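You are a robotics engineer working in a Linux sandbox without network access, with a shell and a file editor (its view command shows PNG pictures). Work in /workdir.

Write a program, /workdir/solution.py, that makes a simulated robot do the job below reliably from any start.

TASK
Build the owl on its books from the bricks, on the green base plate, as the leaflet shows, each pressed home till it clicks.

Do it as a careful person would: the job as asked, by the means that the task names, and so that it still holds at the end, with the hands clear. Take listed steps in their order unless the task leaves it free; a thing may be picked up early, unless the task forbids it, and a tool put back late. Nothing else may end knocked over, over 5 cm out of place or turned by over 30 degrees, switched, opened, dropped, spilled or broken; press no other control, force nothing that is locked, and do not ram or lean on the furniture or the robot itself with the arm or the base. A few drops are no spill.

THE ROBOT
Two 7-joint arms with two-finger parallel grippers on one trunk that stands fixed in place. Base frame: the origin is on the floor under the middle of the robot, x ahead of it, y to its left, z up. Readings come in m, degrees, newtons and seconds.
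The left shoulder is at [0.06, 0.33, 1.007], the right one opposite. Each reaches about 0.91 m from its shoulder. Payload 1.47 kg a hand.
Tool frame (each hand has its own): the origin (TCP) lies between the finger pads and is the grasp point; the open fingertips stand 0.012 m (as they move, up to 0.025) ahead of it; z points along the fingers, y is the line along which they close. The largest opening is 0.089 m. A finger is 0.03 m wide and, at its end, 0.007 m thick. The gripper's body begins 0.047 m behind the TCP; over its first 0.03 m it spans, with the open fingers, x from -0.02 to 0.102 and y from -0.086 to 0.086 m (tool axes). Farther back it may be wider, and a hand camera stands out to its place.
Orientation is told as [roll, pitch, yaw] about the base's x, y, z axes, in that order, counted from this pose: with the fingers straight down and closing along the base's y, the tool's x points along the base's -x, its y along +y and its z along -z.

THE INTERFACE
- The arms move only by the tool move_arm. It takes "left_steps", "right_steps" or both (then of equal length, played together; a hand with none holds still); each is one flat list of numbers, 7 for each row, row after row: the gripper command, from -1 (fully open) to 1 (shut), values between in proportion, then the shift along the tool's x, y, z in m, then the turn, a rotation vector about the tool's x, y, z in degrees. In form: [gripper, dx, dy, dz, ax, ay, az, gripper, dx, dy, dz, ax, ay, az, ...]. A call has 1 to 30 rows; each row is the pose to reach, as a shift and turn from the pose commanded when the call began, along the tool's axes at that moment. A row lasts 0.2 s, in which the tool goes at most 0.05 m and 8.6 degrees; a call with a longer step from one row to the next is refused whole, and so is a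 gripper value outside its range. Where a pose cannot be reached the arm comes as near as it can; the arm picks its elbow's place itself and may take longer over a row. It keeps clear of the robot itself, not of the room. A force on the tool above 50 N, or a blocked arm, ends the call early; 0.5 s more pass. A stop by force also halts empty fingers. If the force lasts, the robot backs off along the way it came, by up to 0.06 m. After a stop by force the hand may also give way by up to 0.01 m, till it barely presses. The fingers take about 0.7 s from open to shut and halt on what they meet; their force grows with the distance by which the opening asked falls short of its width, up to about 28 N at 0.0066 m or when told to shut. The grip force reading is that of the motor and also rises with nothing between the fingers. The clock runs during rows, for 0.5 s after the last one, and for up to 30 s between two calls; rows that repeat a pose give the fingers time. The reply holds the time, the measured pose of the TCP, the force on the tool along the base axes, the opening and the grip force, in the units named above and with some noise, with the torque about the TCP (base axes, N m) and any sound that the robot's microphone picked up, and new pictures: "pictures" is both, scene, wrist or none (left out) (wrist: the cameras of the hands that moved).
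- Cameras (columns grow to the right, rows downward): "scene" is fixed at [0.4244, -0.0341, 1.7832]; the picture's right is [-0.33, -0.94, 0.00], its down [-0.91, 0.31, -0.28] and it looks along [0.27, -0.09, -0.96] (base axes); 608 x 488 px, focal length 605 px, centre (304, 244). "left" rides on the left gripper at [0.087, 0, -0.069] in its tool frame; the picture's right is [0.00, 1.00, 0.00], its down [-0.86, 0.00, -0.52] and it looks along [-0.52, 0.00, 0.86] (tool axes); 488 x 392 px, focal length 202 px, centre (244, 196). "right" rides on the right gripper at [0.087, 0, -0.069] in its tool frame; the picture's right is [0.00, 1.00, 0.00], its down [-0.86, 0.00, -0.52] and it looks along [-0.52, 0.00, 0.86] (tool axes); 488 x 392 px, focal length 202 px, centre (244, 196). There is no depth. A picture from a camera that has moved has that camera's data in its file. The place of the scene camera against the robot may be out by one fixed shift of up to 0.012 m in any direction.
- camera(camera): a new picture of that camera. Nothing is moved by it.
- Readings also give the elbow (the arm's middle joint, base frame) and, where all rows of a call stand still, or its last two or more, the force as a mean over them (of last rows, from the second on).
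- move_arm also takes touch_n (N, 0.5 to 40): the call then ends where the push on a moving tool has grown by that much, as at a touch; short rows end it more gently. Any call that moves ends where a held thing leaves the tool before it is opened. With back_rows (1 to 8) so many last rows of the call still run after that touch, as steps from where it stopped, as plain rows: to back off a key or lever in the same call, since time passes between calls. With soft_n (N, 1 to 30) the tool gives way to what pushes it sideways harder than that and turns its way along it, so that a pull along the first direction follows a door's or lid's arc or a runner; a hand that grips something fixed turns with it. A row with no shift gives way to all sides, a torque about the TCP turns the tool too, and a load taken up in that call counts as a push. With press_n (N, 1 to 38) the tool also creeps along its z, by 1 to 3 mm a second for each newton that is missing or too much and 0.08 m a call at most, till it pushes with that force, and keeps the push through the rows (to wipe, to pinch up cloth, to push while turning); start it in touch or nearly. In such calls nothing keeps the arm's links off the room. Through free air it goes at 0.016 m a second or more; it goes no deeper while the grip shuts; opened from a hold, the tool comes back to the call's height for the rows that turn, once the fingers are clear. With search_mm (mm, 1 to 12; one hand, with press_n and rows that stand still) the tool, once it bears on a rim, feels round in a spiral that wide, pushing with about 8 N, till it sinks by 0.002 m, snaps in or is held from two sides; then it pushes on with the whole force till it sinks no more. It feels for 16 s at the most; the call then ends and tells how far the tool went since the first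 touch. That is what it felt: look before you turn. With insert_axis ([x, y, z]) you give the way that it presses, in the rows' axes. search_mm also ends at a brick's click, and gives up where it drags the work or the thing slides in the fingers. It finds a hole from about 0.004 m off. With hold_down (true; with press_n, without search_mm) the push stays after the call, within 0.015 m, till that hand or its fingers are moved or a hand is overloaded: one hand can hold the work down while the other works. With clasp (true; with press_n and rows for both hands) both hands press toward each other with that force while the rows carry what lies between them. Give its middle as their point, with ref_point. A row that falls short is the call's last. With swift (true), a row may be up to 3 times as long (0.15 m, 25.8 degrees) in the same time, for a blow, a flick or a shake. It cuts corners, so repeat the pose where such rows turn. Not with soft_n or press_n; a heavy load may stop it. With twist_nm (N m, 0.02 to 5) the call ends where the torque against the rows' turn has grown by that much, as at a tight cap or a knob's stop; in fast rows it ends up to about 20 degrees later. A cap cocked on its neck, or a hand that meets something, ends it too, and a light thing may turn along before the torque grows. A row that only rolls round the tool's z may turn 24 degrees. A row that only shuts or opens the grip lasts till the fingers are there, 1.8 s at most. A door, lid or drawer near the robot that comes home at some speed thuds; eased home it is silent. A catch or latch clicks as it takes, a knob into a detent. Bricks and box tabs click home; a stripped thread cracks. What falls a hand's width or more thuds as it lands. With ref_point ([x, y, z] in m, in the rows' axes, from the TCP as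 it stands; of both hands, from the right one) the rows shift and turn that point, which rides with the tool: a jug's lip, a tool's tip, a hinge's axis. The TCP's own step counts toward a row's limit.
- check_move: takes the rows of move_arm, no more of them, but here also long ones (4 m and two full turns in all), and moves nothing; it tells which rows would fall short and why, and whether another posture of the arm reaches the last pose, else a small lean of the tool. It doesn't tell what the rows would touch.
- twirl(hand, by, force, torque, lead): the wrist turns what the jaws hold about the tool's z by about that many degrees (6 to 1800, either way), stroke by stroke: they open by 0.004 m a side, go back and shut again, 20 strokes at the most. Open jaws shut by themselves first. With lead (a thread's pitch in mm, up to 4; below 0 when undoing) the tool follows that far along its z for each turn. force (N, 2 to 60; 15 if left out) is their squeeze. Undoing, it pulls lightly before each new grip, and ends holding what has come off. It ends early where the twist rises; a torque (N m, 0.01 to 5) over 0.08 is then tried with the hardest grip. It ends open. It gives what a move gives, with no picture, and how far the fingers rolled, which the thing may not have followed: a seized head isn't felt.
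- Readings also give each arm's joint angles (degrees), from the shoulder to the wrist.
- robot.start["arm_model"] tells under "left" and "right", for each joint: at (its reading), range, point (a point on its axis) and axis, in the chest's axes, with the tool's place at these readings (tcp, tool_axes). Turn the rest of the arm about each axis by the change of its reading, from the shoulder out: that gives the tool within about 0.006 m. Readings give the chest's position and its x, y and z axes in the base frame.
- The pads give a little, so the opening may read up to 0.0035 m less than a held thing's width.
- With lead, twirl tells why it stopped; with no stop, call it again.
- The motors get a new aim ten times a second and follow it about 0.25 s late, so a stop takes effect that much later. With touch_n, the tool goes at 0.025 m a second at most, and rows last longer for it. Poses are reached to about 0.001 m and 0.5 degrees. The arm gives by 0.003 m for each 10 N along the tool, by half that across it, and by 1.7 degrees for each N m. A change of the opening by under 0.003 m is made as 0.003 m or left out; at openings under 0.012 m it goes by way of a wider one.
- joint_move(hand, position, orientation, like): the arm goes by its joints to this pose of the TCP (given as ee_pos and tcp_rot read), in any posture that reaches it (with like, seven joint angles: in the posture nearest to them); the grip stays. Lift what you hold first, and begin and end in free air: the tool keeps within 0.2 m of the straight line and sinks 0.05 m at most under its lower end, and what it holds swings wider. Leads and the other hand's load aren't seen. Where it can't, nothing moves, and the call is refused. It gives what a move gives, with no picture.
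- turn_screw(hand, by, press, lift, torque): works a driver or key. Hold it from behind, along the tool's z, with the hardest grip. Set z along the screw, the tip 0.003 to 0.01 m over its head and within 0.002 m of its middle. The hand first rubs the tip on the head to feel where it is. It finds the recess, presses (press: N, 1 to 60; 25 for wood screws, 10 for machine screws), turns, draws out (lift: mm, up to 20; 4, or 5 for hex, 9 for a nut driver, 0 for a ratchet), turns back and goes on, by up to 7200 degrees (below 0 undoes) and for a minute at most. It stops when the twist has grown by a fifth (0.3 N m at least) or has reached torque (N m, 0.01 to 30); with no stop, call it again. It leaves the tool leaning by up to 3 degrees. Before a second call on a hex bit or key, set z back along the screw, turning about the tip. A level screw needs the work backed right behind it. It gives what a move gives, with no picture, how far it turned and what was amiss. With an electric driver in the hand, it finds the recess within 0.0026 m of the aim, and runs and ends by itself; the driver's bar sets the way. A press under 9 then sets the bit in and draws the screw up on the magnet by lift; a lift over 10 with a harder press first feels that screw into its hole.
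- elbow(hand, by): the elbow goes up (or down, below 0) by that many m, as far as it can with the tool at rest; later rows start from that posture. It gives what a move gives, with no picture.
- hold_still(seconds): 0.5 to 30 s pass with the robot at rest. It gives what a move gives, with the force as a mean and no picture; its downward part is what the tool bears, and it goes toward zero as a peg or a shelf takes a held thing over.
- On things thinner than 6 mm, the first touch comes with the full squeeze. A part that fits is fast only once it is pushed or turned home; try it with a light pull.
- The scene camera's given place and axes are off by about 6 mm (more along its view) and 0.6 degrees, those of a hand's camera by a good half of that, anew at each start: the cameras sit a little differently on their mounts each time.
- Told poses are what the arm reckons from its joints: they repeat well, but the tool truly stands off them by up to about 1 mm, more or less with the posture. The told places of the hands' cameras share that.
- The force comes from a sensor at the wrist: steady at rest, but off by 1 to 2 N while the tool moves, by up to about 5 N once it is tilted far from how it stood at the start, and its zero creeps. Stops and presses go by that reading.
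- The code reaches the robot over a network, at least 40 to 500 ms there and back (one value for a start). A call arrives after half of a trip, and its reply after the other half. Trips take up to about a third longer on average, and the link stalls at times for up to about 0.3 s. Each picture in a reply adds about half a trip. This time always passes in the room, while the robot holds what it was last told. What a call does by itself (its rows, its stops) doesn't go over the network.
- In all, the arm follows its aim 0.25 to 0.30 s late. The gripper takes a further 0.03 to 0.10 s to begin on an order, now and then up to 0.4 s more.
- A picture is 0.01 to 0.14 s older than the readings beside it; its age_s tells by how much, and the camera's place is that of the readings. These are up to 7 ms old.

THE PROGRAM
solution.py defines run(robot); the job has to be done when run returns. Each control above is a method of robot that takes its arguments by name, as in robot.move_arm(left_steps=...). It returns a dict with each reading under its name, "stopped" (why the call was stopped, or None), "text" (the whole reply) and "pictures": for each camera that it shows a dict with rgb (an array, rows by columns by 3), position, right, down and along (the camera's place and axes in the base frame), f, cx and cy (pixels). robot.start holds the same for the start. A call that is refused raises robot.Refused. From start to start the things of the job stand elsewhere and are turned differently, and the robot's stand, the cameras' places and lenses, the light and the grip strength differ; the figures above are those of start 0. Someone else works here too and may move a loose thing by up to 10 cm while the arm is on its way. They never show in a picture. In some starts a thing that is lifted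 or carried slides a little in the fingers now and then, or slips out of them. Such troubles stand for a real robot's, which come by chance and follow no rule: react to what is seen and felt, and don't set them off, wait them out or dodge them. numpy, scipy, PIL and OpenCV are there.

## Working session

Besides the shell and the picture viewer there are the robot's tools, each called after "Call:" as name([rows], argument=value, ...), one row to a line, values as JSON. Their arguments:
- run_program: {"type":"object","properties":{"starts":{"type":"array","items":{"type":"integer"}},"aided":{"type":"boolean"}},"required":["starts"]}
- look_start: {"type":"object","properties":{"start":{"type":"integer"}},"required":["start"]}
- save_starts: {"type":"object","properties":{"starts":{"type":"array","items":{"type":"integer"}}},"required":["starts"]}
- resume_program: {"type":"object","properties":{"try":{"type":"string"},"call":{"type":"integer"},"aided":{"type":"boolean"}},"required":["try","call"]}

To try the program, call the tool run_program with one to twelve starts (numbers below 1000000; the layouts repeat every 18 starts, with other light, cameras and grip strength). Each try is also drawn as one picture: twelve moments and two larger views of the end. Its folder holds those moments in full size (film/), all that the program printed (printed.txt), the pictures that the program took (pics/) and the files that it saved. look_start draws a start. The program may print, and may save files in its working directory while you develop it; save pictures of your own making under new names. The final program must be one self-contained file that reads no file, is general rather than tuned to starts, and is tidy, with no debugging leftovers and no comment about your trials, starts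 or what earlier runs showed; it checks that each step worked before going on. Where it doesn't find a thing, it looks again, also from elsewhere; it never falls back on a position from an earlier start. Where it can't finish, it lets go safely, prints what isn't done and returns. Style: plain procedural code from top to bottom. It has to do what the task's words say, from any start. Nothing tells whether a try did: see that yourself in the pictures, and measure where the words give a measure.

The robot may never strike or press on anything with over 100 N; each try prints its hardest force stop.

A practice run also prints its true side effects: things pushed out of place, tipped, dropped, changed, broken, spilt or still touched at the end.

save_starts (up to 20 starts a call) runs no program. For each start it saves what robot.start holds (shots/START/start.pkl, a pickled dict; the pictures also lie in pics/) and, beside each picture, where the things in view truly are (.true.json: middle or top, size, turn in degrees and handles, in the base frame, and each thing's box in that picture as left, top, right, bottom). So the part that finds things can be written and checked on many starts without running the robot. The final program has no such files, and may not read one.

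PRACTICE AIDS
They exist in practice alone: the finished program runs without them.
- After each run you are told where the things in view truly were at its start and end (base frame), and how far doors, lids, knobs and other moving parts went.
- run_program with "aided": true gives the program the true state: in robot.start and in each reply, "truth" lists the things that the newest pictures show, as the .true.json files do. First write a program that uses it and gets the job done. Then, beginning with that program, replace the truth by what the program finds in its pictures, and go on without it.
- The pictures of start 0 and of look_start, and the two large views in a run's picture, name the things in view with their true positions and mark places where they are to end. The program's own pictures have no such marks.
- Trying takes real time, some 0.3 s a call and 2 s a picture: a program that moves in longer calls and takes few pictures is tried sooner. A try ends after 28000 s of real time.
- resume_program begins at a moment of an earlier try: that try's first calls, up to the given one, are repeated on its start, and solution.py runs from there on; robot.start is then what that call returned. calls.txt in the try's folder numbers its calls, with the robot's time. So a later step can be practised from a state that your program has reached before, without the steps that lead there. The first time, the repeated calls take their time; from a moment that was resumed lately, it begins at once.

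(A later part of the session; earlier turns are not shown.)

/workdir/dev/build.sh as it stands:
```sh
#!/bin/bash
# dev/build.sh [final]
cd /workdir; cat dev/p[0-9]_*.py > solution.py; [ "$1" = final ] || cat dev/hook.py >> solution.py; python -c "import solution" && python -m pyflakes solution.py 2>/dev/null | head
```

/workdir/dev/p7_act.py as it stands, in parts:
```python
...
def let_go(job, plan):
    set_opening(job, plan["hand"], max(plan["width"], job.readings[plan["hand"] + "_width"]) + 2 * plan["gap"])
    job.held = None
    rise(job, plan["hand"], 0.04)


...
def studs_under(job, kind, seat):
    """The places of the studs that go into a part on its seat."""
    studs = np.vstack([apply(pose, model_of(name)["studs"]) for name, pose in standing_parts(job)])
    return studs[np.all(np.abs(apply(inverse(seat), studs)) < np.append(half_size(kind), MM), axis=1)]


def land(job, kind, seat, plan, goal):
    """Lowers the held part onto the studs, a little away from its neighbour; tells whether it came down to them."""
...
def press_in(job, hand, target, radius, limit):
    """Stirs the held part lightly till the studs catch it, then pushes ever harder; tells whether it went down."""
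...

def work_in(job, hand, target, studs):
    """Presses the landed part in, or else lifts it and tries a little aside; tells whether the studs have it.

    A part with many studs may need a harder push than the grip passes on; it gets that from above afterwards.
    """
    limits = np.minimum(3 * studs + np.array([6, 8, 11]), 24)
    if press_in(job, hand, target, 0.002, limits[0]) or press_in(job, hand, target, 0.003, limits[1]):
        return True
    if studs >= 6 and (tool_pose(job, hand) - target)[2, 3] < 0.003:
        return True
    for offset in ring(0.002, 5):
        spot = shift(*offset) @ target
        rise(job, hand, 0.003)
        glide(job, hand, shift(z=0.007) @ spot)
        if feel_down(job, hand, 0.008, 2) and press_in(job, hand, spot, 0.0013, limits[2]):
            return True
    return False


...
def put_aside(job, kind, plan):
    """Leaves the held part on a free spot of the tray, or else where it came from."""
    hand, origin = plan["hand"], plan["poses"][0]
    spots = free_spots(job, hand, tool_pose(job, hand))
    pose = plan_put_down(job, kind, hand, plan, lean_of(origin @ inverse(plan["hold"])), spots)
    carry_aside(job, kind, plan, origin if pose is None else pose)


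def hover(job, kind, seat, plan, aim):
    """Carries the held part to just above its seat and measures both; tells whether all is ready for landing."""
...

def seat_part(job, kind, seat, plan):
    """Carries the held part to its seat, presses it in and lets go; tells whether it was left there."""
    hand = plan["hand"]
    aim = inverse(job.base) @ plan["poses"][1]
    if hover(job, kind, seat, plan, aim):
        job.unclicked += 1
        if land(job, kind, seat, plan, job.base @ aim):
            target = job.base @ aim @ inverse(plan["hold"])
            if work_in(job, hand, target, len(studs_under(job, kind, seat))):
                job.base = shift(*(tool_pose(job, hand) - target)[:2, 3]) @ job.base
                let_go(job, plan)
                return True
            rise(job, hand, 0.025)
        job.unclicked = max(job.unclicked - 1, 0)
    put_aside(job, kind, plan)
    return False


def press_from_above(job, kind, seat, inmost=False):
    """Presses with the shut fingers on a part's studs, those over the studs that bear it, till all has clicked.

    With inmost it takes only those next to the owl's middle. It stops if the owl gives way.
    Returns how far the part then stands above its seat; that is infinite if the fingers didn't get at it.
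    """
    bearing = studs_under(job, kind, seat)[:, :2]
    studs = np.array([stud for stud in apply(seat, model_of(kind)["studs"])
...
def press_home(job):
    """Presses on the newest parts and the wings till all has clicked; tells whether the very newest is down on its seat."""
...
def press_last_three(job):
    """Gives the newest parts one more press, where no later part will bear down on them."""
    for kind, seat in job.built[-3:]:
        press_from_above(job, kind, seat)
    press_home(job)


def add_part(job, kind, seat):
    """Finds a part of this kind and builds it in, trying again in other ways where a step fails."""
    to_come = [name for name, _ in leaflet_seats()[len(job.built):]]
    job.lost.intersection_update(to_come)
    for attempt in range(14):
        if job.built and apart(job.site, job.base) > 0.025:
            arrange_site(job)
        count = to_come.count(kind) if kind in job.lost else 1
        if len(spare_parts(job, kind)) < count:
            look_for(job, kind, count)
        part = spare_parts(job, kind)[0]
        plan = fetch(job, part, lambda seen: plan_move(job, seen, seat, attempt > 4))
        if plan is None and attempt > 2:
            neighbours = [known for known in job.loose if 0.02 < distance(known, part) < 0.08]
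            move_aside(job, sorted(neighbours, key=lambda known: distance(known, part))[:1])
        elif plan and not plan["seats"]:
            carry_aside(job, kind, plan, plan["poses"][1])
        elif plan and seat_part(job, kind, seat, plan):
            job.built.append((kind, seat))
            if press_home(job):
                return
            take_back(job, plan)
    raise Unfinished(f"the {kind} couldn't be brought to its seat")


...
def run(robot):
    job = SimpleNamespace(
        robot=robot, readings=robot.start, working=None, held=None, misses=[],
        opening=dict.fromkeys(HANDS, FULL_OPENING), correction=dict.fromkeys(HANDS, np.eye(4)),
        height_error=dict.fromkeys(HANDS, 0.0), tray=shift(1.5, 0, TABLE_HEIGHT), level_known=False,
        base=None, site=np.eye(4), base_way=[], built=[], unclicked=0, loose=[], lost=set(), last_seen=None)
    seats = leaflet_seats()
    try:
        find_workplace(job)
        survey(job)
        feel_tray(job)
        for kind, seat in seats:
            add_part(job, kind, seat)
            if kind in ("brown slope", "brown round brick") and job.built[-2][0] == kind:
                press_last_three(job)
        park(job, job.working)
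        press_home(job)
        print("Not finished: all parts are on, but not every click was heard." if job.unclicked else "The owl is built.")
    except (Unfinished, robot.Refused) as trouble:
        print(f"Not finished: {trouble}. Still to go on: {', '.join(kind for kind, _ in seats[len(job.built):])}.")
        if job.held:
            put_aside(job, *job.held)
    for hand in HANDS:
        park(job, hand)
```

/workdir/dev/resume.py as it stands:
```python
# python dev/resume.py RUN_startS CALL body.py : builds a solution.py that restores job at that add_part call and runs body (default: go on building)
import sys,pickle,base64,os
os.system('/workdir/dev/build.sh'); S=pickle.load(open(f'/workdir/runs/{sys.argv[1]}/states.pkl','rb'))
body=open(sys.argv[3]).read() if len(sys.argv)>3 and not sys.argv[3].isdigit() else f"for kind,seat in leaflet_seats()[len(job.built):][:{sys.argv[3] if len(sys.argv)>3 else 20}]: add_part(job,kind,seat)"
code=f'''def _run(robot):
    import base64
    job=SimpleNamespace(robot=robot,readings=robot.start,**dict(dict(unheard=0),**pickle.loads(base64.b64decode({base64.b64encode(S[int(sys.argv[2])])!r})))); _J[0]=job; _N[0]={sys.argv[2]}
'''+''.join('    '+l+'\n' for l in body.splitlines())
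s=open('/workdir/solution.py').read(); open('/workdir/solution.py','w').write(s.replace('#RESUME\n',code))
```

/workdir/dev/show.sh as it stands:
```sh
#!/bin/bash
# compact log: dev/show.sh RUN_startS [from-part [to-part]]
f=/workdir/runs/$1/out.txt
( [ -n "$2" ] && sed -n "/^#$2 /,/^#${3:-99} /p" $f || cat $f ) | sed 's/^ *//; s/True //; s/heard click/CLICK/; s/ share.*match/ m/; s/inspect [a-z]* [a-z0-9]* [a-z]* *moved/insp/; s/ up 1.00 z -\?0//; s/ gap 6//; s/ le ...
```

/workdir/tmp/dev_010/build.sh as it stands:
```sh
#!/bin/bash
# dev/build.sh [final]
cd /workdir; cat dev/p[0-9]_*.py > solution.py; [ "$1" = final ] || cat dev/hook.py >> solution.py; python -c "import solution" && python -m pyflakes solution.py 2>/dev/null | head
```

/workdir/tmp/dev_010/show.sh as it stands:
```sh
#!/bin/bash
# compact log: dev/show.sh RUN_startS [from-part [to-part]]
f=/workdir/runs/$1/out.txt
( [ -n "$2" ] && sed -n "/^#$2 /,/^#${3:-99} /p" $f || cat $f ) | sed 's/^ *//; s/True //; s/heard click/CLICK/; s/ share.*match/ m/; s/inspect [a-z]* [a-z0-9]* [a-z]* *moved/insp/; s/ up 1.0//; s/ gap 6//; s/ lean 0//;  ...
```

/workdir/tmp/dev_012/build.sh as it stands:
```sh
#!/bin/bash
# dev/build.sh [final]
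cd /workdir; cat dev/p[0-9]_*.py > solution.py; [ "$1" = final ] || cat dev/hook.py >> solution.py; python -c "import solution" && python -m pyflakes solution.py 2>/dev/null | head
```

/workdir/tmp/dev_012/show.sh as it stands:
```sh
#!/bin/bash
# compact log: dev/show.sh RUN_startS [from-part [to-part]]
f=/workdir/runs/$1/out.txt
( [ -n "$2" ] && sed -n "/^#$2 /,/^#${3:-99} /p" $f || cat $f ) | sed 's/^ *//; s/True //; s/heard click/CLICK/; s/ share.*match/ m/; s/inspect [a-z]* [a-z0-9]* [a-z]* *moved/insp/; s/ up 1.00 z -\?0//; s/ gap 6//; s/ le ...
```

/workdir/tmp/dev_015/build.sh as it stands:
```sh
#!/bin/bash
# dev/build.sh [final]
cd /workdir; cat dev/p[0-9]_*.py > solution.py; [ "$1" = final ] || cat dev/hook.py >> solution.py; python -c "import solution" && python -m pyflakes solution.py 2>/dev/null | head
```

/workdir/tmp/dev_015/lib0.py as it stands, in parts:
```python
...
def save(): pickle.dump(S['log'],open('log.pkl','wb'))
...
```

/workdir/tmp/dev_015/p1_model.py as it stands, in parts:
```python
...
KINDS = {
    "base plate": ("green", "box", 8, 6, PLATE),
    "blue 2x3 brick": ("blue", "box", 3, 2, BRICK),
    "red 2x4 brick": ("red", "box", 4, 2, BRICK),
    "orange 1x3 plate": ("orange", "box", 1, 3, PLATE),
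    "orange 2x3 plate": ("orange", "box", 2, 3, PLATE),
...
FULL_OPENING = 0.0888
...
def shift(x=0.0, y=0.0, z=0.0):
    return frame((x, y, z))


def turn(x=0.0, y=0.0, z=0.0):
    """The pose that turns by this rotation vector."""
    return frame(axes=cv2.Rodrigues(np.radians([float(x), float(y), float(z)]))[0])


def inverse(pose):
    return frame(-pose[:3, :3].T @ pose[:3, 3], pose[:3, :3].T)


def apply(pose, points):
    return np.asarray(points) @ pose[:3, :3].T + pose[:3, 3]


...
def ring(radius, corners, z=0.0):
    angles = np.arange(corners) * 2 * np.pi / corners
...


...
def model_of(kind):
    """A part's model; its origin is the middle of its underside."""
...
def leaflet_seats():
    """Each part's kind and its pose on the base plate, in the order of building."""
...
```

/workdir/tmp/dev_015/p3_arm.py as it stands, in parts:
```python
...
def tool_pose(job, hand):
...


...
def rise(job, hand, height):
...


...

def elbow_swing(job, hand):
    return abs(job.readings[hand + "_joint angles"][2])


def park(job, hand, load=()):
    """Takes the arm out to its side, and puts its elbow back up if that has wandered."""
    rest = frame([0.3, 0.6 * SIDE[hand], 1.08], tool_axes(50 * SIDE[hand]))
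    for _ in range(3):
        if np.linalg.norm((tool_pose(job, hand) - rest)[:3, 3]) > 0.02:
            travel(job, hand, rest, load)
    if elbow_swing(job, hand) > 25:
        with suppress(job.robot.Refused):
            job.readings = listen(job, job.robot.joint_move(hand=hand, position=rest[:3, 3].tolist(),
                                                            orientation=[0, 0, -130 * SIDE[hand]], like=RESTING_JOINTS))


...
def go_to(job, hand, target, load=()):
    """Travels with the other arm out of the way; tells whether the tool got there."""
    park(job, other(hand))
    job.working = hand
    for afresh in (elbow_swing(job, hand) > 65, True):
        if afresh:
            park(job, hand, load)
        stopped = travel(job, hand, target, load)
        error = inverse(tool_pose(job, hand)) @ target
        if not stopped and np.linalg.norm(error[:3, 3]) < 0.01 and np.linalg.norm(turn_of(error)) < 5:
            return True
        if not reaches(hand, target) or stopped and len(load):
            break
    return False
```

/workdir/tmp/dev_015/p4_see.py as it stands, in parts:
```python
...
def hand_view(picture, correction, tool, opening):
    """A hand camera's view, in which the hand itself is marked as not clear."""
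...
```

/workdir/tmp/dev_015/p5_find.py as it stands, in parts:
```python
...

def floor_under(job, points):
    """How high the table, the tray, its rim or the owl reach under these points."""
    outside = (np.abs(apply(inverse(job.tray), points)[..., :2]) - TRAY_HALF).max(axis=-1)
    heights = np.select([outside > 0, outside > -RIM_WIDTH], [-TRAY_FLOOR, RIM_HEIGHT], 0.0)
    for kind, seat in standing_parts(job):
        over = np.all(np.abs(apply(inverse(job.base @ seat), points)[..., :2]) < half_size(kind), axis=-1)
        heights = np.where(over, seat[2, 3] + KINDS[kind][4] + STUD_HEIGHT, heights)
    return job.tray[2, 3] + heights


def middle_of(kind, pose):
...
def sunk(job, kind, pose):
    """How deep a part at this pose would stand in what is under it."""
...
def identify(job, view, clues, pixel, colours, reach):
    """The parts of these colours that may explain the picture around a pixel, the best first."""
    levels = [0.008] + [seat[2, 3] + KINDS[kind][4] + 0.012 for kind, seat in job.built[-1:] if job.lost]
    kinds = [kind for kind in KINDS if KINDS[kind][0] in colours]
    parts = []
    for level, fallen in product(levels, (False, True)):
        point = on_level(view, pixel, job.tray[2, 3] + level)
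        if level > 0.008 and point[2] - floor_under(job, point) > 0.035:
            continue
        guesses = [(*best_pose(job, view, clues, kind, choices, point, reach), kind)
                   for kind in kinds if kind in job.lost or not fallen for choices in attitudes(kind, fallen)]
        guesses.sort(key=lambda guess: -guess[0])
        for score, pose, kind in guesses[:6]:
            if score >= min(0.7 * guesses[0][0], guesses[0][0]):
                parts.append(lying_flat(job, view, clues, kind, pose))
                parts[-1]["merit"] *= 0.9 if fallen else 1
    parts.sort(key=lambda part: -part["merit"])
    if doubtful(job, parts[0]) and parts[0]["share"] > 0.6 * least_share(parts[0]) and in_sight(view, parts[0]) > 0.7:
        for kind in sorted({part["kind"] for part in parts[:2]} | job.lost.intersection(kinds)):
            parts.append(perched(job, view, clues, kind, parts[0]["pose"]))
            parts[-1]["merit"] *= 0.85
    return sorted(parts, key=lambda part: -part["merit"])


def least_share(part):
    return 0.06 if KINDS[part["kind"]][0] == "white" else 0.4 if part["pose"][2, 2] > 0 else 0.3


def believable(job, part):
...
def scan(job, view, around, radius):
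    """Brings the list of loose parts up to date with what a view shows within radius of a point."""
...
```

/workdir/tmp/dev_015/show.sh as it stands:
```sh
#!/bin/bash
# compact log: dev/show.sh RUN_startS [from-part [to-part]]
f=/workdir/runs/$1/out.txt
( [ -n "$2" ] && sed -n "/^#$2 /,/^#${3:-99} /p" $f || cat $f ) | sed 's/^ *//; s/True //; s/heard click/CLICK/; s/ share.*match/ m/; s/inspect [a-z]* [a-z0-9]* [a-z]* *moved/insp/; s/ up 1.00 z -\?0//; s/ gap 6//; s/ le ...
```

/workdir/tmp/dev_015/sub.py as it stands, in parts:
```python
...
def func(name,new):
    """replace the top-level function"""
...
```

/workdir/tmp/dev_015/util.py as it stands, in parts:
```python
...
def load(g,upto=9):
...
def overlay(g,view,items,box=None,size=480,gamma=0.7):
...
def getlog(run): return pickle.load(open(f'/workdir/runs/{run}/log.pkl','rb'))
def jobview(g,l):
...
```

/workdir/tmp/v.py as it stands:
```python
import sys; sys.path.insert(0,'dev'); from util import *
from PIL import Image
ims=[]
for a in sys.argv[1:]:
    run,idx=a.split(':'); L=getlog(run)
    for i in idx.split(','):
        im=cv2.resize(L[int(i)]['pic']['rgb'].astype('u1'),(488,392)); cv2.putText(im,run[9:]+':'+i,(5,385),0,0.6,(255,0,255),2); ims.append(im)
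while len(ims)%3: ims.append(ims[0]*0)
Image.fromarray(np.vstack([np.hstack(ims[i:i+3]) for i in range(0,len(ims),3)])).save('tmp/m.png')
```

```bash
cd /workdir && dev/show.sh $(ls runs | tail -1) | cut -c1-2500; grep -B3 -A3 "GOTO FAIL" runs/015_start101/out.txt | cut -c1-170
```

```text
#18 brown round brick call 527 t 2379 | pic 0 | insp 1.8 m 0.55 right tw 3 w 15 cost 0.8/0.8 at [0.459, 0.102] | take 15.7 [-0. 0.3 -0. ] 0.0 | pic 1 | hold 0.437 [-0.2 -0.3 -0.2] [-0. 0. 0.] | sight 0.42 0.996 [ 0.2 -0.5 -0. 0. 0. -0.2] | push 3.0 [ 0.6 -0.2 4.3] [-0.6 -0.1 4.5] 4 | push 4.95  4.5 4 | push 7.2  4.5 8 | push 9.0  4.4 9 | push 9.0  4.4 9 | push 3.667  [0.2 1.6 4.2] 3 | push 6.05  4.2 5 | push 8.8  4.1 9 | push 11.0  4.1 11 | push 11.0  4.1 11 | push 4 [0.3 0.3 4.1] [ 0.6 -0.6 4.1] 3 | push 7.7  4.1 7 | push 11.2  4.0 11 | push 14.0  3.9 15 | push 14.0  3.9 14 | push 4 [ 0.8 -0.4 3.7] [ 0.1 -0.1 3.9] 5 | push 7.7  3.9 8 | heard pop in press_in push | push 11.2  3.8 11 | push 14.0  3.7 13 | push 14.0  3.7 15 | push 4 [0.3 0.2 3.7] [ 0.1 -0.2 3.6] 4 | push 7.7  3.6 7 | push 11.2  3.2 11 | heard pop in press_in push | push 14.0  3.0 14 | push 14.0  2.9 14 | heard pop, click, pop, click in press_in push | push 4 [0.8 0.1 3.5] [ 0.9 -0.3 3.4] 4 | heard pop in press_in push | push 7.7  3.4 8 | push 11.2  2.9 12 | push 14.0  2.8 14 | push 14.0  2.8 14 | CLICK | push 4 [ 0.6 -0.3 3.4] [0.1 0. 3.5] 3 | push 7.7  3.4 7 | push 11.2  3.1 11 | push 14.0  3.1 13 | push 14.0  3.0 15 | PUT_ASIDE  | CARRY_ASIDE  | pic 2 | insp 1.8 m 0.51 right tw -5 w 15 cost 0.8/0.8 at [0.47, 0.164] | take 15.7 [ 0. -0.4 0. ] 0.1 | pic 3 | TIPPED 0.449 [-1.1 -0. -0.3] [ 0. -6.1 0. ] | PUT_ASIDE  | CARRY_ASIDE  | pic 4 | insp 1.7 m 0.52 right tw -6 w 15 cost 0.8/0.8 at [0.473, 0.164] | take 15.7 [ 0. 0.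 -0.] 0.0 | pic 5 | hold 0.437 [-0.3 0. -0.3] [ 0. -0. -0.] | sight 0.277 0.995 [-1.2 -4.2 -0. 0. 0. -1.6] | CLICK, pop, click in press_in push | push 3.0 [-0.2 0.3 4.7] [ 0.5 -0.6 3.9] 3 | push 4.95  3.9 6 | push 7.2  3.9 6 | push 9.0  3.9 8 | push 9.0  3.9 10 | push 3.667  [-0. -0.8 4. ] 3 | push 6.05  3.8 6 | push 8.8  3.7 8 | push 11.0  3.7 11 | push 11.0  3.7 11 | push 4 [-0.1 0.2 4.2] [ 0.4 -0.3 3.9] 4 | push 7.7  3.9 7 | push 11.2  3.8 11 | heard pop in press_in push | push 14.0  3.1 13 | push 14.0  3.0 15 | push 4 [ 0.2 -0.6 3.4] [ 0.7 -0.2 3.2] 4 | push 7.7  3.1 6 | push 11.2  2.7 11 | push 14.0  2.1 13 | CLICK | push 14.0  -0.6 12 | heard pop, pop in ease_off push | CLICK | heard thud in let_go set_opening | TOP PRESS brown round brick 3 | take FAIL 28.2 [ -0.6 0.5 -39.8] 0.0 | PUT_ASIDE  | CARRY_ASIDE  | NOTE_LOSS  | LOOK_FOR  | pic 6 | pic 7 | pic 8 | pic 9 | pic 10 | pic 11 | pic 12 | insp 0.5 up 0.00 z 8 m 0.56 left lean 40 tw -36 w 15 gap 3 cost 12.0/13.7 seats 
#19 brown round brick UNCLICKED UNCLICKED call 800 t 3658 | pic 15 | insp 1.2 m 0.53 left tw 4 w 15 cost 1.4/1.5 at [0.411, 0.38] | take 15.7 [ 0. 0.2 -0. ] 0.5 | pic 16 | hold 0.431 [-0.2 -0.1 -0.2] [-0. -0. 0.] | sight FAIL 0.04 0.936 [-0. -0. -0. 0. 0. 0.] | FIND_BASE_AGAIN  | pic 17 | search_base 0.29 0.976 [545.7 3.9 753.9 -0. -0. -98.3] | pic 18 | hold 0.446 [-0. 0.5 -0. ] [ 0. 0. -0.] | sight 0.252 0.997 [ 2. 0.8 -0. 0. 0. 1.7] | push 3.0 [-0.3 0.7 3.5] [0.8 0.7 2.2] 3 | push 4.95  0.1 5 | push 7.2  0.1 8 | push 9.0  0.1 9 | push 9.0  0.1 9 | TOP PRESS brown round brick 3 | push 3.0 [ 0.3 0.2 -0.8] [ 0.7 0.4 -0.9] 3 | push 5.0  -1.3 5 | TOP PRESS brown round brick 3 | push 3.0 [ 0.2 0.6 -0.9] [ 0.6 0.8 -1. ] 3 | push 5.0  -1.1 5 | CLICK | push 6.5  -1.6 6 | TOP PRESS brown round brick 2 | push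 3.0 [-0.1 -0.3 4.8] [-0.5 -0.2 4.4] 3 | push 5.0  4.0 5 | push 6.5  2.8 6 | push 8.0  1.5 7 | push 10.0  1.2 10 | push 10.0  1.2 10 | TOP PRESS brown 2x4 plate 2 | CLICK | push 11.4  -0.3 12 | push 19.0  -0.5 19 | push 24.7  -0.6 23 | push 30.4  -0.7 30 | push 38.0  -0.8 38 | push 38.0  -1.0 38 | TOP PRESS brown slope 1 | WING 1 left lean 20 tw -76 w 0 gap 0 cost 0.8/1.2 seats False at [0.552, 0.061] | push 3 [ 0.2 0.2 -1.6] [ 0.2 -0.2 -1.7] 3 | push 5  -1.7 5 | push 7  -1.8 7 | push 9  -1.8 9 | push 11  -2.1 10 | push 13  -2.2 13 | TOP PRESS brown slope 1 | WING 1 left lean -20 tw -51 w 0 gap 0 cost 0.8/1.0 seats False at [0.538, -0.059] | push 3 [ 1.4 -0. -6.7] [ 0.2 0.3 -6.7] 2 | push 5  -6.8 5 | push 7  -6.9 6 | push 9  -6.9 8 | push 11  -7.1 10 | push 13  -7.1 12 | TOP PRESS brown round brick 1 | push 3.0 [ 0.3 0.3 -0.5] [ 0.4 0.6 -0.7] 3 | push 5.0  -0.8 5 | push 6.5  -0.9 6 | push 8.0  -1.0 8 | push 10.0  -1.2 10 | TOP PRESS brown round brick 1 | push 3.0 [ 0.2 -0. 1.7] [0.6 0. 1.5] 3 | push 5.0  1.1 5 | push 6.5  0.9 8 | push 8.0  0.5 8 | CLICK | push 10.0  -0.4 10 | top brown 2x4 plate 0 | push 11.4  -0.6 12 | top brown round brick 0 | push 3.0 [ 0.7 -0.2 -0.2] [ 0.8 -0.1 -0.3] 3 | top brown round brick 0 | push 3.0 [-0.2 0.2 -0.4] [-0.1 0.4 -0.6] 3 | 
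END built 20 unclicked 0 calls 924 t 4146 | 
pic 63 call 544
inspect brown round brick moved 0.0 up 1.00 z 0 share 0.58 match 0.63 left lean 0 tw -4 w 15 gap 6 cost 0.8/0.8 seats True at [0.531, 0.42]
take True 15.6 [ 0. -0.3 0. ] -0.7
GOTO FAIL left [-65. -54.1 -6.3 0.1 0.2 -9.3] [37.7, 58.0, -50.9, 38.5, -138.7, -94.4, 174.9] 6 0.566
 PUT_ASIDE 
 CARRY_ASIDE 
GOTO FAIL left [ 0.5 -43.9 -4.3 -0. -0.2 -0.8] [52.1, 85.2, -95.0, 94.3, -95.2, -94.8, 175.5] 50 0.434
jm
pic 64 call 564
inspect brown round brick None None
```

```bash
cd /workdir && cat > tmp/e.py <<'E'
import sys; sys.path.insert(0,'dev'); from sub import *
func('work_in','''def work_in(job, hand, target, studs):
    """Presses the landed part in, with a wider stir if need be; tells whether the studs have it.

    A part with many studs may need a harder push than the grip passes on; it gets that from above afterwards.
    """
    for radius, per_stud in ((0.002, 3), (0.003, 3.5)):
        if press_in(job, hand, target, radius, min(5.5 + per_stud * studs, 24)):
            return True
    return studs >= 4 and (tool_pose(job, hand) - target)[2, 3] < 0.0026
''')
func('seat_part','''def seat_part(job, kind, seat, plan):
    """Carries the held part to its seat, presses it in and lets go; tells whether it was left there.

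    Where the studs don't catch it, all is measured afresh and the aim is shifted a little.
    """
    hand = plan["hand"]
    aim = inverse(job.base) @ plan["poses"][1]
    for offset in [np.zeros(3), *ring(0.0012, 3)]:
        if not hover(job, kind, seat, plan, aim):
            break
        job.unclicked += 1
        goal = shift(*offset) @ job.base @ aim
        landed = land(job, kind, seat, plan, goal)
        target = goal @ inverse(plan["hold"])
        if landed and work_in(job, hand, target, len(studs_under(job, kind, seat))):
            job.base = shift(*(tool_pose(job, hand) - target)[:2, 3] + offset[:2]) @ job.base
            let_go(job, plan)
            return True
        job.unclicked = max(job.unclicked - 1, 0)
        if not landed:
            break
        rise(job, hand, 0.025)
    put_aside(job, kind, plan)
    return False
''')
E
python tmp/e.py; python - <<'E'
import pickle,glob,numpy as np
L=pickle.load(open('/workdir/runs/015_start101/log.pkl','rb'))
for i in range(50,68):
    a=L[i]; print(i,a['tag'],a['hand'],np.round(a['read']['left_joint angles']).astype(int),np.round(a['read']['left_ee_pos'],2),np.round(a['read']['left_tcp_rot']))
J=[]
for d in sorted(glob.glob('/workdir/runs/01[245]_*/log.pkl')):
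    for i,a in enumerate(pickle.load(open(d,'rb'))):
        if a['hand']!='scene':
            j=a['read'][a['hand']+'_joint angles']; J.append(j)
            if (j[5]<0 or abs(j[4])>90 or abs(j[0])>110) and '014' not in d: print(d[14:26],i,np.round(j).astype(int))
print(np.percentile(J,[0,1,50,99,100],axis=0).round())
E
```

```text
50 look b17 left [-26  38  17  91 -13  52 -33] [0.66 0.46 0.81] [  0.   0. 152.]
51 look b17 left [  1  30  32  84 -16  71 -33] [0.6  0.07 0.95] [  0.  -0. 112.]
52 look b18 left [-25  15   7 124  -3  41   3] [0.52 0.48 0.82] [  -0.   -0. -161.]
53 look b18 left [  2  20  28  94 -10  69  10] [0.57 0.08 0.97] [  0.   0. 157.]
54 look b19 left [-22 -13   4 144   1  36  -1] [0.46 0.46 0.91] [  -0.   12. -162.]
55 look b19 left [-16   6   9 137  -1  37  -2] [0.48 0.38 0.82] [   0.   -0. -176.]
56 look b19 left [-14 -14   8 160   5  22  -4] [0.42 0.38 0.84] [   0.   12. -173.]
57 look b19 left [-16 -25  10 154   7  38  -5] [0.42 0.37 0.91] [   0.   12. -173.]
58 look b19 left [-17 -15  11 159   6  24  -4] [0.42 0.38 0.84] [  -0.   12. -173.]
59 look b19 left [  19   17  -33  116 -164  -39  165] [0.47 0.39 0.86] [  -0.   12. -172.]
60 look b19 left [  27   16  -49  125 -157  -34  157] [0.43 0.43 0.84] [  -0.   12. -165.]
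61 look b19 left [  21   20  -39  117 -158  -37  158] [0.47 0.4  0.84] [  -0.   12. -170.]
62 look b19 left [  34   18  -55  112 -158  -48  159] [0.47 0.41 0.91] [   0.   12. -170.]
63 look b19 left [  18   50  -50   87 -139  -63  146] [0.53 0.42 0.82] [   0.   -0. -173.]
64 look b19 left [-15  21  29 119 -14  43  15] [0.55 0.22 0.82] [  0.   0. 172.]
65 look b19 left [-15  15  25 127 -10  40  33] [0.53 0.25 0.82] [  -0.    0. -164.]
66 look b19 left [-19  15  22 126  -9  40  12] [0.54 0.31 0.82] [  -0.    0. -178.]
67 look b19 left [  4  30  34  82 -17  73  16] [0.58 0.03 0.97] [  0.   0. 157.]
012_start70/ 13 [-120  -59  140   65   36   68  -30]
015_start101 59 [  19   17  -33  116 -164  -39  165]
015_start101 60 [  27   16  -49  125 -157  -34  157]
015_start101 61 [  21   20  -39  117 -158  -37  158]
015_start101 62 [  34   18  -55  112 -158  -48  159]
015_start101 63 [  18   50  -50   87 -139  -63  146]
015_start106 13 [-120  -59  139   64   37   69  -31]
[[-120.  -61. -121.   37. -164.  -72. -147.]
 [ -47.  -42.  -13.   45.  -45.   22. -104.]
 [  -3.   28.   24.  103.  -12.   51.    4.]
 [  38.   68.   76.  162.   34.   77.  122.]
 [ 129.   77.  140.  180.  144.   85.  168.]]
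```

```bash
cd /workdir && dev/show.sh 015_start101 19 | cut -c1-1500; python tmp/v.py 015_start101:54,55,56,58,59,61
```

```text
#19 brown round brick call 505 t 4093 | LOOK_FOR  | pic 54 | pic 55 | pic 56 | inspect brown round brick None None | LOOK_FOR  | pic 57 | pic 58 | insp 1.4 up -1.00 z 22 m 0.34 left lean -0 tw 132 w 15 cost 16.4/16.9 seats False rel 80 at [0.484, 0.384] | take 15.6 [-0. 0.7 0. ] -0.7 | CARRY_ASIDE  | RELEASE [32.1 -1.7 -8.2 0.4 -0.2 0.6] [-36.5, 56.2, -7.3, 119.7, -82.4, -85.3, 4.5] | pic 59 | inspect brown round brick None None | pic 60 | insp 1.3 up -0.05 z 7 m 0.64 left lean -0 tw -59 w 15 gap 3 cost 6.8/7.0 seats False rel 70 at [0.496, 0.439] | take 15.6 [0. 0.2 0. ] -0.4 | CARRY_ASIDE  | RELEASE [-0.8 0.3 0.6 -0.1 -0.1 -0.2] [-36.7, 81.9, -1.4, 53.5, -121.9, -93.9, 38.6] | pic 61 | inspect brown round brick None None | MOVE_ASIDE 0 | LOOK_FOR  | pic 62 | pic 63 | insp 0.0 m 0.63 left tw -4 w 15 cost 0.8/0.8 at [0.531, 0.42] | take 15.6 [ 0. -0.3 0. ] -0.7 | GOTO FAIL left [-65. -54.1 -6.3 0.1 0.2 -9.3] [37.7, 58.0, -50.9, 38.5, -138.7, -94.4, 174.9] 6 0.566 | PUT_ASIDE  | CARRY_ASIDE  | GOTO FAIL left [ 0.5 -43.9 -4.3 -0. -0.2 -0.8] [52.1, 85.2, -95.0, 94.3, -95.2, -94.8, 175.5] 50 0.434 | jm | pic 64 | inspect brown round brick None None | MOVE_ASIDE 1 | pic 65 | insp 0.4 m 0.58 left tw 20 w 15 cost 0.0/0.0 seats False rel 0 at [0.527, 0.253] | take 15.6 [ 0. -0.5 0. ] -1.0 | CARRY_ASIDE  | pic 66 | insp 0.4 m 0.63 left tw 6 w 15 cost 0.8/0.8 at [0.535, 0.306] | take 15.6 [ 0. -0.2 0. ] -1.1 | pic 67 | hold 0.146 [-0.2 -0.3 -0.2] [ 0. -0. -0.] | sight 0.392 0.999 [ 0.6
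END built 20 unclicked 0 calls 607 t 4416 | 
```

View /workdir/tmp/m.png

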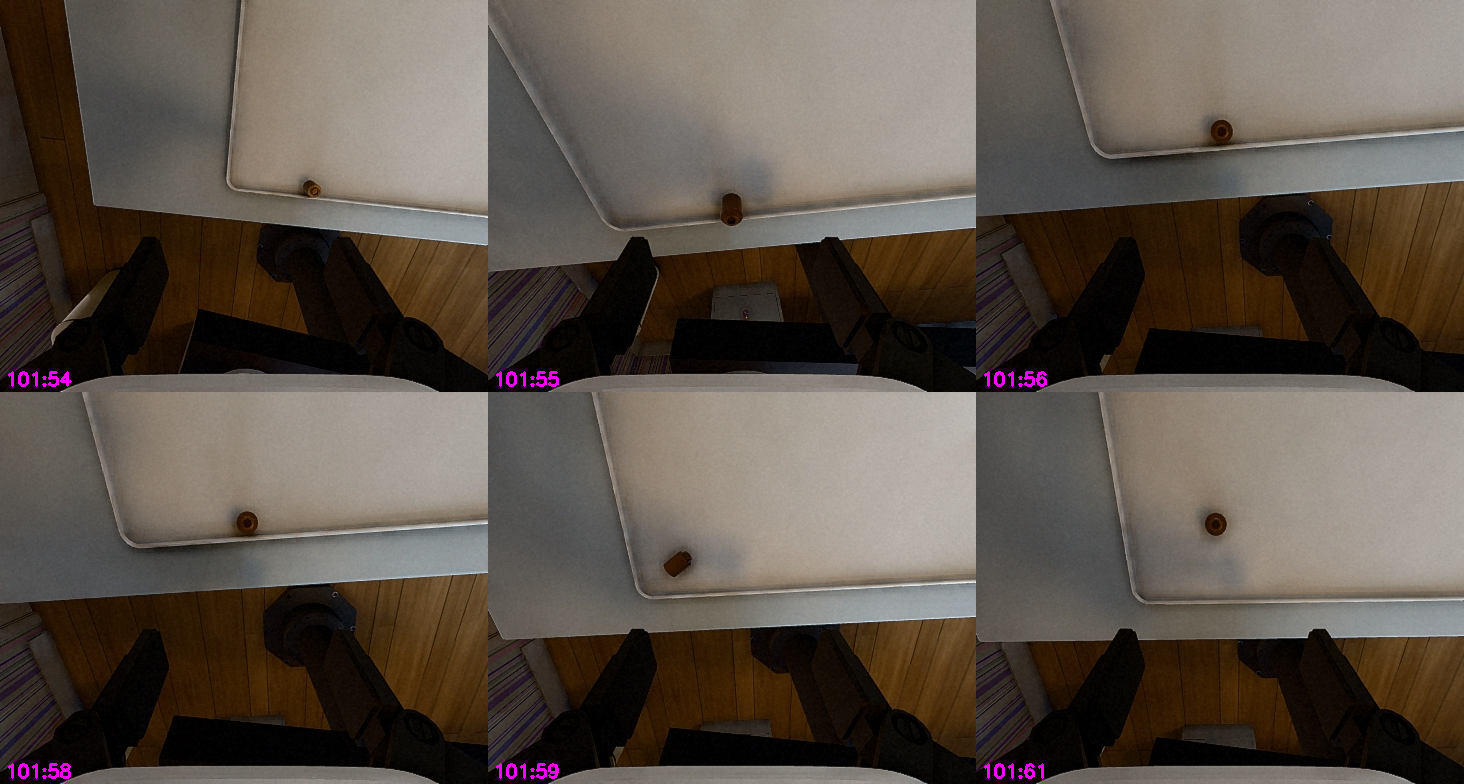

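```bash
cd /workdir && cat > tmp/a.py <<'E'
import sys; sys.path.insert(0,'dev'); from util import *
load(globals()); g=globals()
np.set_printoptions(suppress=True,precision=1,linewidth=200)
_i=identify; ims=[]
def identify(job,view,*a):
    r=_i(job,view,*a); q=r[0]
    if q['merit']>3: 
      print('  ',tag,believable(job,q),apply(inverse(job.tray),middle_of(q['kind'],q['pose']))*1e3,f"sunk {sunk(job,q['kind'],q['pose'])*1e3:.0f}",' ; '.join(f"{q['kind'][-11:]} up{q['pose'][2,2]:.2f} z{(middle_of(q['kind'],q['pose'])[2]-job.tray[2,3])*1e3:.0f} m{q['match']:.2f} sh{q['share']:.2f} M{q['merit']:.0f}" for q in r[:3]))
      ims.append(overlay(g,view,[(model_of(q['kind']),q['pose'])],size=200))
    return r
for a in sys.argv[1:]:
  run,idx=a.split(':'); L=getlog(run)
  for i in map(int,idx.split(',')):
    tag=i; job,v=jobview(g,L[i])
    scan(job,v,v['camera'][:3,3],0.12)
from PIL import Image; Image.fromarray(np.hstack(ims[:8])).save('tmp/m.png')
E
python tmp/a.py 015_start101:54,55,56,57,58,61,62 012_start48:48; for d in runs/01[25]_*; do awk -v d=${d#runs/} '/^#/{p=$1} /^survey/{o=$0; sub(/.*odd/,"",o)} /LOOK_FOR/{l=l" "p} END{print d,o,l}' $d/out.txt; done
```

```text
   54 True [-143.6  337.7    9.6] sunk 7 round brick up1.00 z10 m0.47 sh0.48 M153 ; round brick up-1.00 z14 m0.42 sh0.50 M143 ; round brick up-0.93 z22 m0.28 sh0.45 M98
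   54 False [-145.8  345.3    7.7] sunk 6 round brick up0.00 z8 m0.15 sh0.16 M21 ; brown slope up1.00 z10 m0.04 sh0.08 M15 ; round brick up0.00 z8 m0.17 sh0.16 M14
   55 True [-143.4  338.3    9.6] sunk 7 round brick up1.00 z10 m0.53 sh0.51 M278 ; round brick up1.00 z10 m0.42 sh0.49 M182 ; round brick up-1.00 z14 m0.28 sh0.44 M85
   56 False [-143.4  338.2    9.6] sunk 7 round brick up1.00 z10 m0.50 sh0.39 M244 ; round brick up0.93 z19 m0.34 sh0.43 M182 ; round brick up-1.00 z14 m0.33 sh0.36 M122
   57 True [-143.4  338.1   13.8] sunk 3 round brick up-1.00 z14 m0.35 sh0.38 M63 ; round brick up0.00 z8 m0.19 sh0.36 M28 ; round brick up0.00 z8 m0.16 sh0.34 M23
   58 False [-143.3  338.     9.6] sunk 7 round brick up1.00 z10 m0.50 sh0.39 M201 ; round brick up0.94 z17 m0.35 sh0.45 M181 ; round brick up-1.00 z14 m0.31 sh0.38 M118
   62 True [-90.4 365.4   9.6] sunk 0 round brick up1.00 z10 m0.64 sh0.51 M154 ; round brick up-1.00 z14 m0.50 sh0.54 M120 ; round brick up0.00 z8 m0.07 sh0.34 M24
   48 True [-134.5  327.3   13.8] sunk 0 round brick up-1.00 z14 m0.27 sh0.48 M132 ; round brick up0.00 z8 m0.21 sh0.42 M72 ; round brick up0.00 z8 m0.21 sh0.44 M51
012_start36  {}  #19
012_start38  {}  #0 #0 #0 #0
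012_start42  {} 
012_start44  {} 
012_start47  {'brown round brick': -1}  #16 #16 #16 #16 #16 #16 #16 #16 #16 #16 #16 #16
012_start48  {}  #19
012_start50  {'brown 2x4 plate': -1, 'brown 2x2 brick': -1, 'white 2x2 brick': 2} 
012_start55  {'white 2x2 brick': 1} 
012_start57  {} 
012_start61  {} 
012_start64  {}  #10
012_start70  {} 
015_start100  {}  #9
015_start101  {'brown round brick': -1}  #19 #19 #19
015_start102  {}  #19
015_start103  {} 
015_start104  {}  #8
015_start105  {}  #6
015_start106  {'brown 2x4 brick': -1}  #13
015_start107  {} 
015_start96  {} 
015_start97  {} 
015_start98  {'brown 2x2 brick': -1, 'yellow round brick': -1} 
015_start99  {}  #16
```

View /workdir/tmp/m.png

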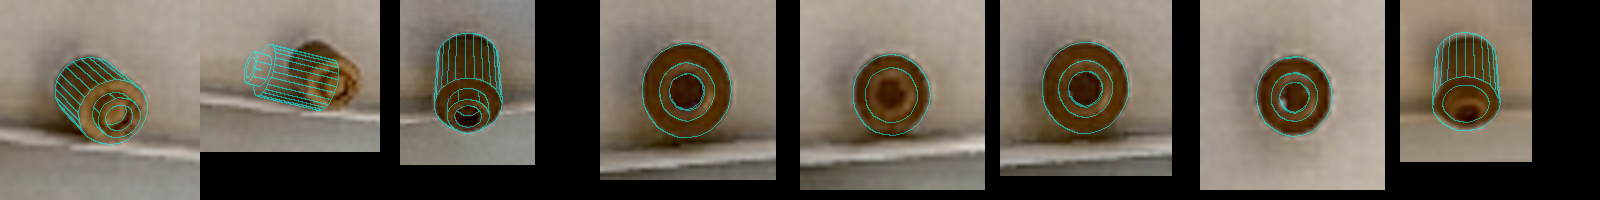

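```bash
cd /workdir && cat > tmp/e.py <<'E'
import sys; sys.path.insert(0,'dev'); from sub import *
sub('''    return 0.06 if KINDS[part["kind"]][0] == "white" else 0.4 if part["pose"][2, 2] > 0 else 0.3
''','''    if KINDS[part["kind"]][0] == "white":
        return 0.06
    return 0.4 if part["pose"][2, 2] > 0 and part["match"] < 0.35 else 0.3
''')
sub('''def floor_under(job, points):''','''def kinds_to_come(job):
    return [kind for kind, _ in leaflet_seats()[len(job.built):]]


def floor_under(job, points):''')
sub('''    kinds = [kind for kind in KINDS if KINDS[kind][0] in colours]
''','''    kinds = [kind for kind in KINDS if KINDS[kind][0] in colours]
    kinds = [kind for kind in kinds if kind in kinds_to_come(job)] or kinds
''')
sub('''        for score, pose, kind in guesses[:6]:
            if score >= min(0.7 * guesses[0][0], guesses[0][0]):
''','''        for rank, (score, pose, kind) in enumerate(guesses):
            tiny = KINDS[kind][2:4] == (1, 1) and not fallen
            if tiny or rank == 0 or rank < 6 and score > 0.7 * guesses[0][0]:
''')
sub('''    to_come = [name for name, _ in leaflet_seats()[len(job.built):]]
    job.lost.intersection_update(to_come)
''','''    job.lost.intersection_update(kinds_to_come(job))
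''')
sub('to_come.count(kind) if','kinds_to_come(job).count(kind) if')
sub('''    seats = leaflet_seats()
    try:''','''    try:''')
sub('''        for kind, seat in seats:
            add_part''','''        for kind, seat in leaflet_seats():
            add_part''')
sub("""{', '.join(kind for kind, _ in seats[len(job.built):])}""","""{', '.join(kinds_to_come(job))}""")
sub('''def elbow_swing(job, hand):
    return abs(job.readings[hand + "_joint angles"][2])
''','''def contortion(job, hand):
    """How far the elbow has swung aside; a wrist that has flipped over counts as half a turn."""
    joints = job.readings[hand + "_joint angles"]
    return abs(joints[2]) if joints[5] > 0 else 180
''')
sub('''and puts its elbow back up if that has wandered."""''','''and back into its usual posture if it has left that."""''')
sub('if elbow_swing(job, hand) > 25','if contortion(job, hand) > 25')
sub('(elbow_swing(job, hand) > 65','(contortion(job, hand) > 65')
E
python tmp/e.py; dev/build.sh; python tmp/a.py 015_start101:54,55,56,57,58,61,62 012_start48:48
cat > tmp/sv.py <<'E'
# offline survey regression: count of kinds found by the survey pictures
import sys; sys.path.insert(0,'dev'); from util import *
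load(globals()); g=globals()
for d in sorted(sum([glob.glob(f'runs/{r}') for r in sys.argv[1:]],[])):
    L=getlog(d[5:]); S=pickle.load(open(d+'/states.pkl','rb')); t0=time.time()
    job=SimpleNamespace(**pickle.loads(S[min(S)])); old=job.loose; job.loose=[]
    pics=[a for a in L if a['call']<=min(S) and a['hand']!='scene'][-8:]
    for a in [a for pair in zip(pics[:4],pics[4:]) for a in pair]:
        job.readings=a['read']; h=a['hand']
        v=hand_view(a['pic'],job.correction[h],tool_pose(job,h),FULL_OPENING); scan(job,v,v['camera'][:3,3],0.28)
    odd=lambda P:{k:n for k in KINDS if (n:=sum(p['kind']==k for p in P)-sum(q==k for q,_ in leaflet_seats()))}
    if odd(old) or odd(job.loose): print(d[5:],odd(old),'->',odd(job.loose),[(p['kind'],apply(inverse(job.tray),p['pose'][:3,3])[:2].round(2).tolist(),round(float(p['match']),2),round(float(p['share']),2),round(p['merit'])) for p in job.loose if odd(job.loose).get(p['kind'],0)>0],round(time.time()-t0),flush=True)
E
(timeout 550 python tmp/sv.py '012*' > tmp/r1.txt 2>&1 & timeout 550 python tmp/sv.py '015*' > tmp/r2.txt 2>&1; wait); cat tmp/r1.txt tmp/r2.txt
```

```text
   54 True [-143.6  337.7    9.6] sunk 7 round brick up1.00 z10 m0.47 sh0.48 M153 ; round brick up-1.00 z14 m0.42 sh0.50 M143 ; round brick up-0.93 z22 m0.28 sh0.45 M98
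   54 False [-145.8  345.3    7.7] sunk 6 round brick up0.00 z8 m0.15 sh0.16 M21 ; round brick up0.00 z8 m0.17 sh0.16 M14 ; round brick up1.00 z10 m0.09 sh0.12 M6
   55 True [-143.4  338.3    9.6] sunk 7 round brick up1.00 z10 m0.53 sh0.51 M278 ; round brick up1.00 z10 m0.42 sh0.49 M182 ; round brick up-1.00 z14 m0.28 sh0.44 M85
   56 True [-143.4  338.2    9.6] sunk 7 round brick up1.00 z10 m0.50 sh0.39 M244 ; round brick up0.93 z19 m0.34 sh0.43 M182 ; round brick up-1.00 z14 m0.33 sh0.36 M122
   57 True [-143.5  338.1    9.6] sunk 7 round brick up1.00 z10 m0.47 sh0.37 M125 ; round brick up-0.89 z25 m0.37 sh0.43 M114 ; round brick up-1.00 z14 m0.35 sh0.38 M63
   58 True [-143.3  338.     9.6] sunk 7 round brick up1.00 z10 m0.50 sh0.39 M201 ; round brick up0.94 z17 m0.35 sh0.45 M181 ; round brick up-1.00 z14 m0.31 sh0.38 M118
   62 True [-90.4 365.4   9.6] sunk 0 round brick up1.00 z10 m0.64 sh0.51 M154 ; round brick up-1.00 z14 m0.50 sh0.54 M120 ; round brick up0.00 z8 m0.07 sh0.34 M24
   48 True [-137.7  327.     9.6] sunk 0 round brick up1.00 z10 m0.56 sh0.54 M388 ; round brick up-1.00 z14 m0.27 sh0.48 M132 ; round brick up0.00 z8 m0.21 sh0.42 M72
012_start47 {'brown round brick': -1} -> {} [] 32
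012_start50 {'brown 2x4 plate': -1, 'brown 2x2 brick': -1, 'white 2x2 brick': 2} -> {'brown 2x4 plate': -1, 'white 2x2 brick': 2} [('white 2x2 brick', [-0.07, -0.42], 0.41, 0.22, 74), ('white 2x2 brick', [0.02, -0.33], 0.55, 0.15, 176), ('white 2x2 brick', [0.03, 0.33], 0.32, 0.12, 55), ('white 2x2 brick', [0.04, 0.3], 0.39, 0.14, 73)] 22
012_start55 {'white 2x2 brick': 1} -> {} [] 23
015_start101 {'brown round brick': -1} -> {'brown round brick': -1} [] 36
015_start106 {'brown 2x4 brick': -1} -> {'brown 2x4 brick': -1} [] 28
015_start98 {'brown 2x2 brick': -1, 'yellow round brick': -1} -> {'brown 2x2 brick': -1, 'yellow round brick': -1} [] 23
```

```bash
cd /workdir && cat > tmp/body.py <<'E'
global hover
_hover=hover
errs=[(0.0032,0.0),(0,0),(0.0,-0.0032)]
def hover(job,*a):
    r=_hover(job,*a); job.base=(shift(*errs.pop(0)) if errs else np.eye(4))@job.base
    return r
for kind,seat in leaflet_seats()[len(job.built):]: add_part(job,kind,seat)
press_last_three(job); park(job,job.working); press_home(job)
E
python dev/resume.py 015_start103 527 tmp/body.py
```

```text
(no output)
```

Call:
resume_program(try="015_start103", call=527)

```text
start 103: the program ran to its end; ended at 1357 s after 68 calls; force stops 0; side effects: none; picture: runs/019_start103/film.png
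truly, at the start (base frame, m): green base plate middle [0.564, -0.001, 0.759], turned -97.0 degrees; blue two-by-three brick middle [0.563, -0.23, 0.765], turned 95.0 degrees; blue two-by-three brick middle [0.517, -0.411, 0.765], turned 17.0 degrees; red two-by-four brick middle [0.499, 0.35, 0.765], turned -84.0 degrees; orange one-by-three building plate middle [0.435, 0.219, 0.759], turned -82.0 degrees; brown two-by-two building plate middle [0.688, -0.22, 0.759], turned 64.0 degrees; orange one-by-three building plate middle [0.43, 0.305, 0.759], turned -85.0 degrees; brown two-by-four brick middle [0.618, -0.146, 0.765], turned 162.0 degrees; brown two-by-two brick middle [0.496, -0.229, 0.765], turned 99.0 degrees; white two-by-two brick middle [0.483, -0.282, 0.765], turned -16.0 degrees; brown two-by-two brick middle [0.55, -0.303, 0.765], turned 134.0 degrees; brown two-by-two sloped brick middle [0.561, 0.374, 0.765], turned -80.0 degrees; white two-by-two brick middle [0.554, -0.154, 0.765], turned -85.0 degrees; brown two-by-two sloped brick middle [0.502, 0.155, 0.765], turned 108.0 degrees; orange two-by-three building plate middle [0.632, 0.168, 0.759], turned 133.0 degrees; brown two-by-four building plate middle [0.507, 0.253, 0.759], turned -81.0 degrees
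truly, at the end (base frame, m): green base plate middle [0.543, -0.002, 0.759], turned -98.0 degrees; blue two-by-three brick middle [0.547, 0.021, 0.771], turned 82.0 degrees; blue two-by-three brick middle [0.54, -0.026, 0.771], turned 82.0 degrees; red two-by-four brick middle [0.543, -0.002, 0.791], turned -98.0 degrees; orange one-by-three building plate middle [0.539, 0.022, 0.803], turned -8.0 degrees; orange one-by-three building plate middle [0.532, -0.025, 0.803], turned 172.0 degrees; brown two-by-four brick middle [0.543, -0.002, 0.816], turned -98.0 degrees; brown two-by-two brick middle [0.548, 0.029, 0.835], turned 82.0 degrees; white two-by-two brick middle [0.543, -0.002, 0.855], turned 82.0 degrees; brown two-by-two brick middle [0.539, -0.034, 0.835], turned 172.0 degrees; brown two-by-two sloped brick middle [0.539, -0.034, 0.855], turned -98.0 degrees; white two-by-two brick middle [0.543, -0.002, 0.835], turned -8.0 degrees; brown two-by-two sloped brick middle [0.548, 0.029, 0.855], turned 82.0 degrees; orange two-by-three building plate middle [0.535, -0.001, 0.867], turned -8.0 degrees; brown two-by-four building plate middle [0.543, -0.002, 0.874], turned -98.0 degrees; yellow round brick middle [0.541, -0.018, 0.887], turned -8.0 degrees
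```

```bash
cd /workdir && dev/show.sh $(ls runs | tail -1) | cut -c1-2500
```

```text
#18 brown round brick call 527 t 1 | pic 0 | insp 1.8 m 0.53 right tw -4 w 15 cost 0.8/0.8 at [0.459, 0.102] | take 15.7 [-0. 0.8 0. ] -0.1 | pic 1 | TIPPED 0.436 [-1. -0.3 -0. ] [-0. -6. -0.] | PUT_ASIDE  | CARRY_ASIDE  | pic 2 | insp 2.9 m 0.57 right tw 3 w 15 cost 0.8/0.8 at [0.474, 0.164] | take 15.7 [-0. -0.4 0. ] 0.1 | pic 3 | hold 0.463 [-0.2 0. -0.1] [0. 0. 0.] | sight 0.429 0.998 [ 1. -3.4 -0. 0. 0. -0.1] | push 2.833  [ 0.2 -0.6 0.9] 3 | CLICK | push 4.675  -0.1 6 | 
#19 brown round brick call 558 t 113 | pic 4 | insp 1.8 m 0.53 left tw -1 w 15 cost 1.4/1.4 at [0.411, 0.38] | take 15.7 [0. 0.1 0. ] 0.4 | pic 5 | hold 0.38 [-0.3 0. -0.3] [0. 0. 0.] | sight 0.477 0.999 [-0.5 0.1 -0. 0. 0. -0.8] | push 2.833  [-0.3 0.8 3.3] 3 | push 4.675  2.3 4 | CLICK | push 6.8  0.4 7 | top brown 2x4 plate 0 | push 11.4  -0.5 11 | top brown round brick 0 | push 3.0 [ 0.8 0.5 -0.2] [ 0.9 0.7 -0.3] 3 | top brown round brick 0 | push 3.0 [ 0.1 0.3 -0.5] [ 0. 0.2 -0.5] 3 | jm | 
END built 20 unclicked 0 calls 595 t 234 | 
```

```bash
cd /workdir && cat > tmp/body.py <<'E'
global hover
_hover=hover
errs={18:[(0.004,0.0),(0.002,0.0),(0.002,0),(0.002,0)],19:[(-0.003,0.003)]}
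def hover(job,*a):
    r=_hover(job,*a); e=errs[len(job.built)]
    if r and e: job.base=shift(*e.pop(0))@job.base
    return r
for kind,seat in leaflet_seats()[len(job.built):]: add_part(job,kind,seat)
press_last_three(job); park(job,job.working); press_home(job)
E
python dev/resume.py 015_start103 527 tmp/body.py
```

```text
(no output)
```

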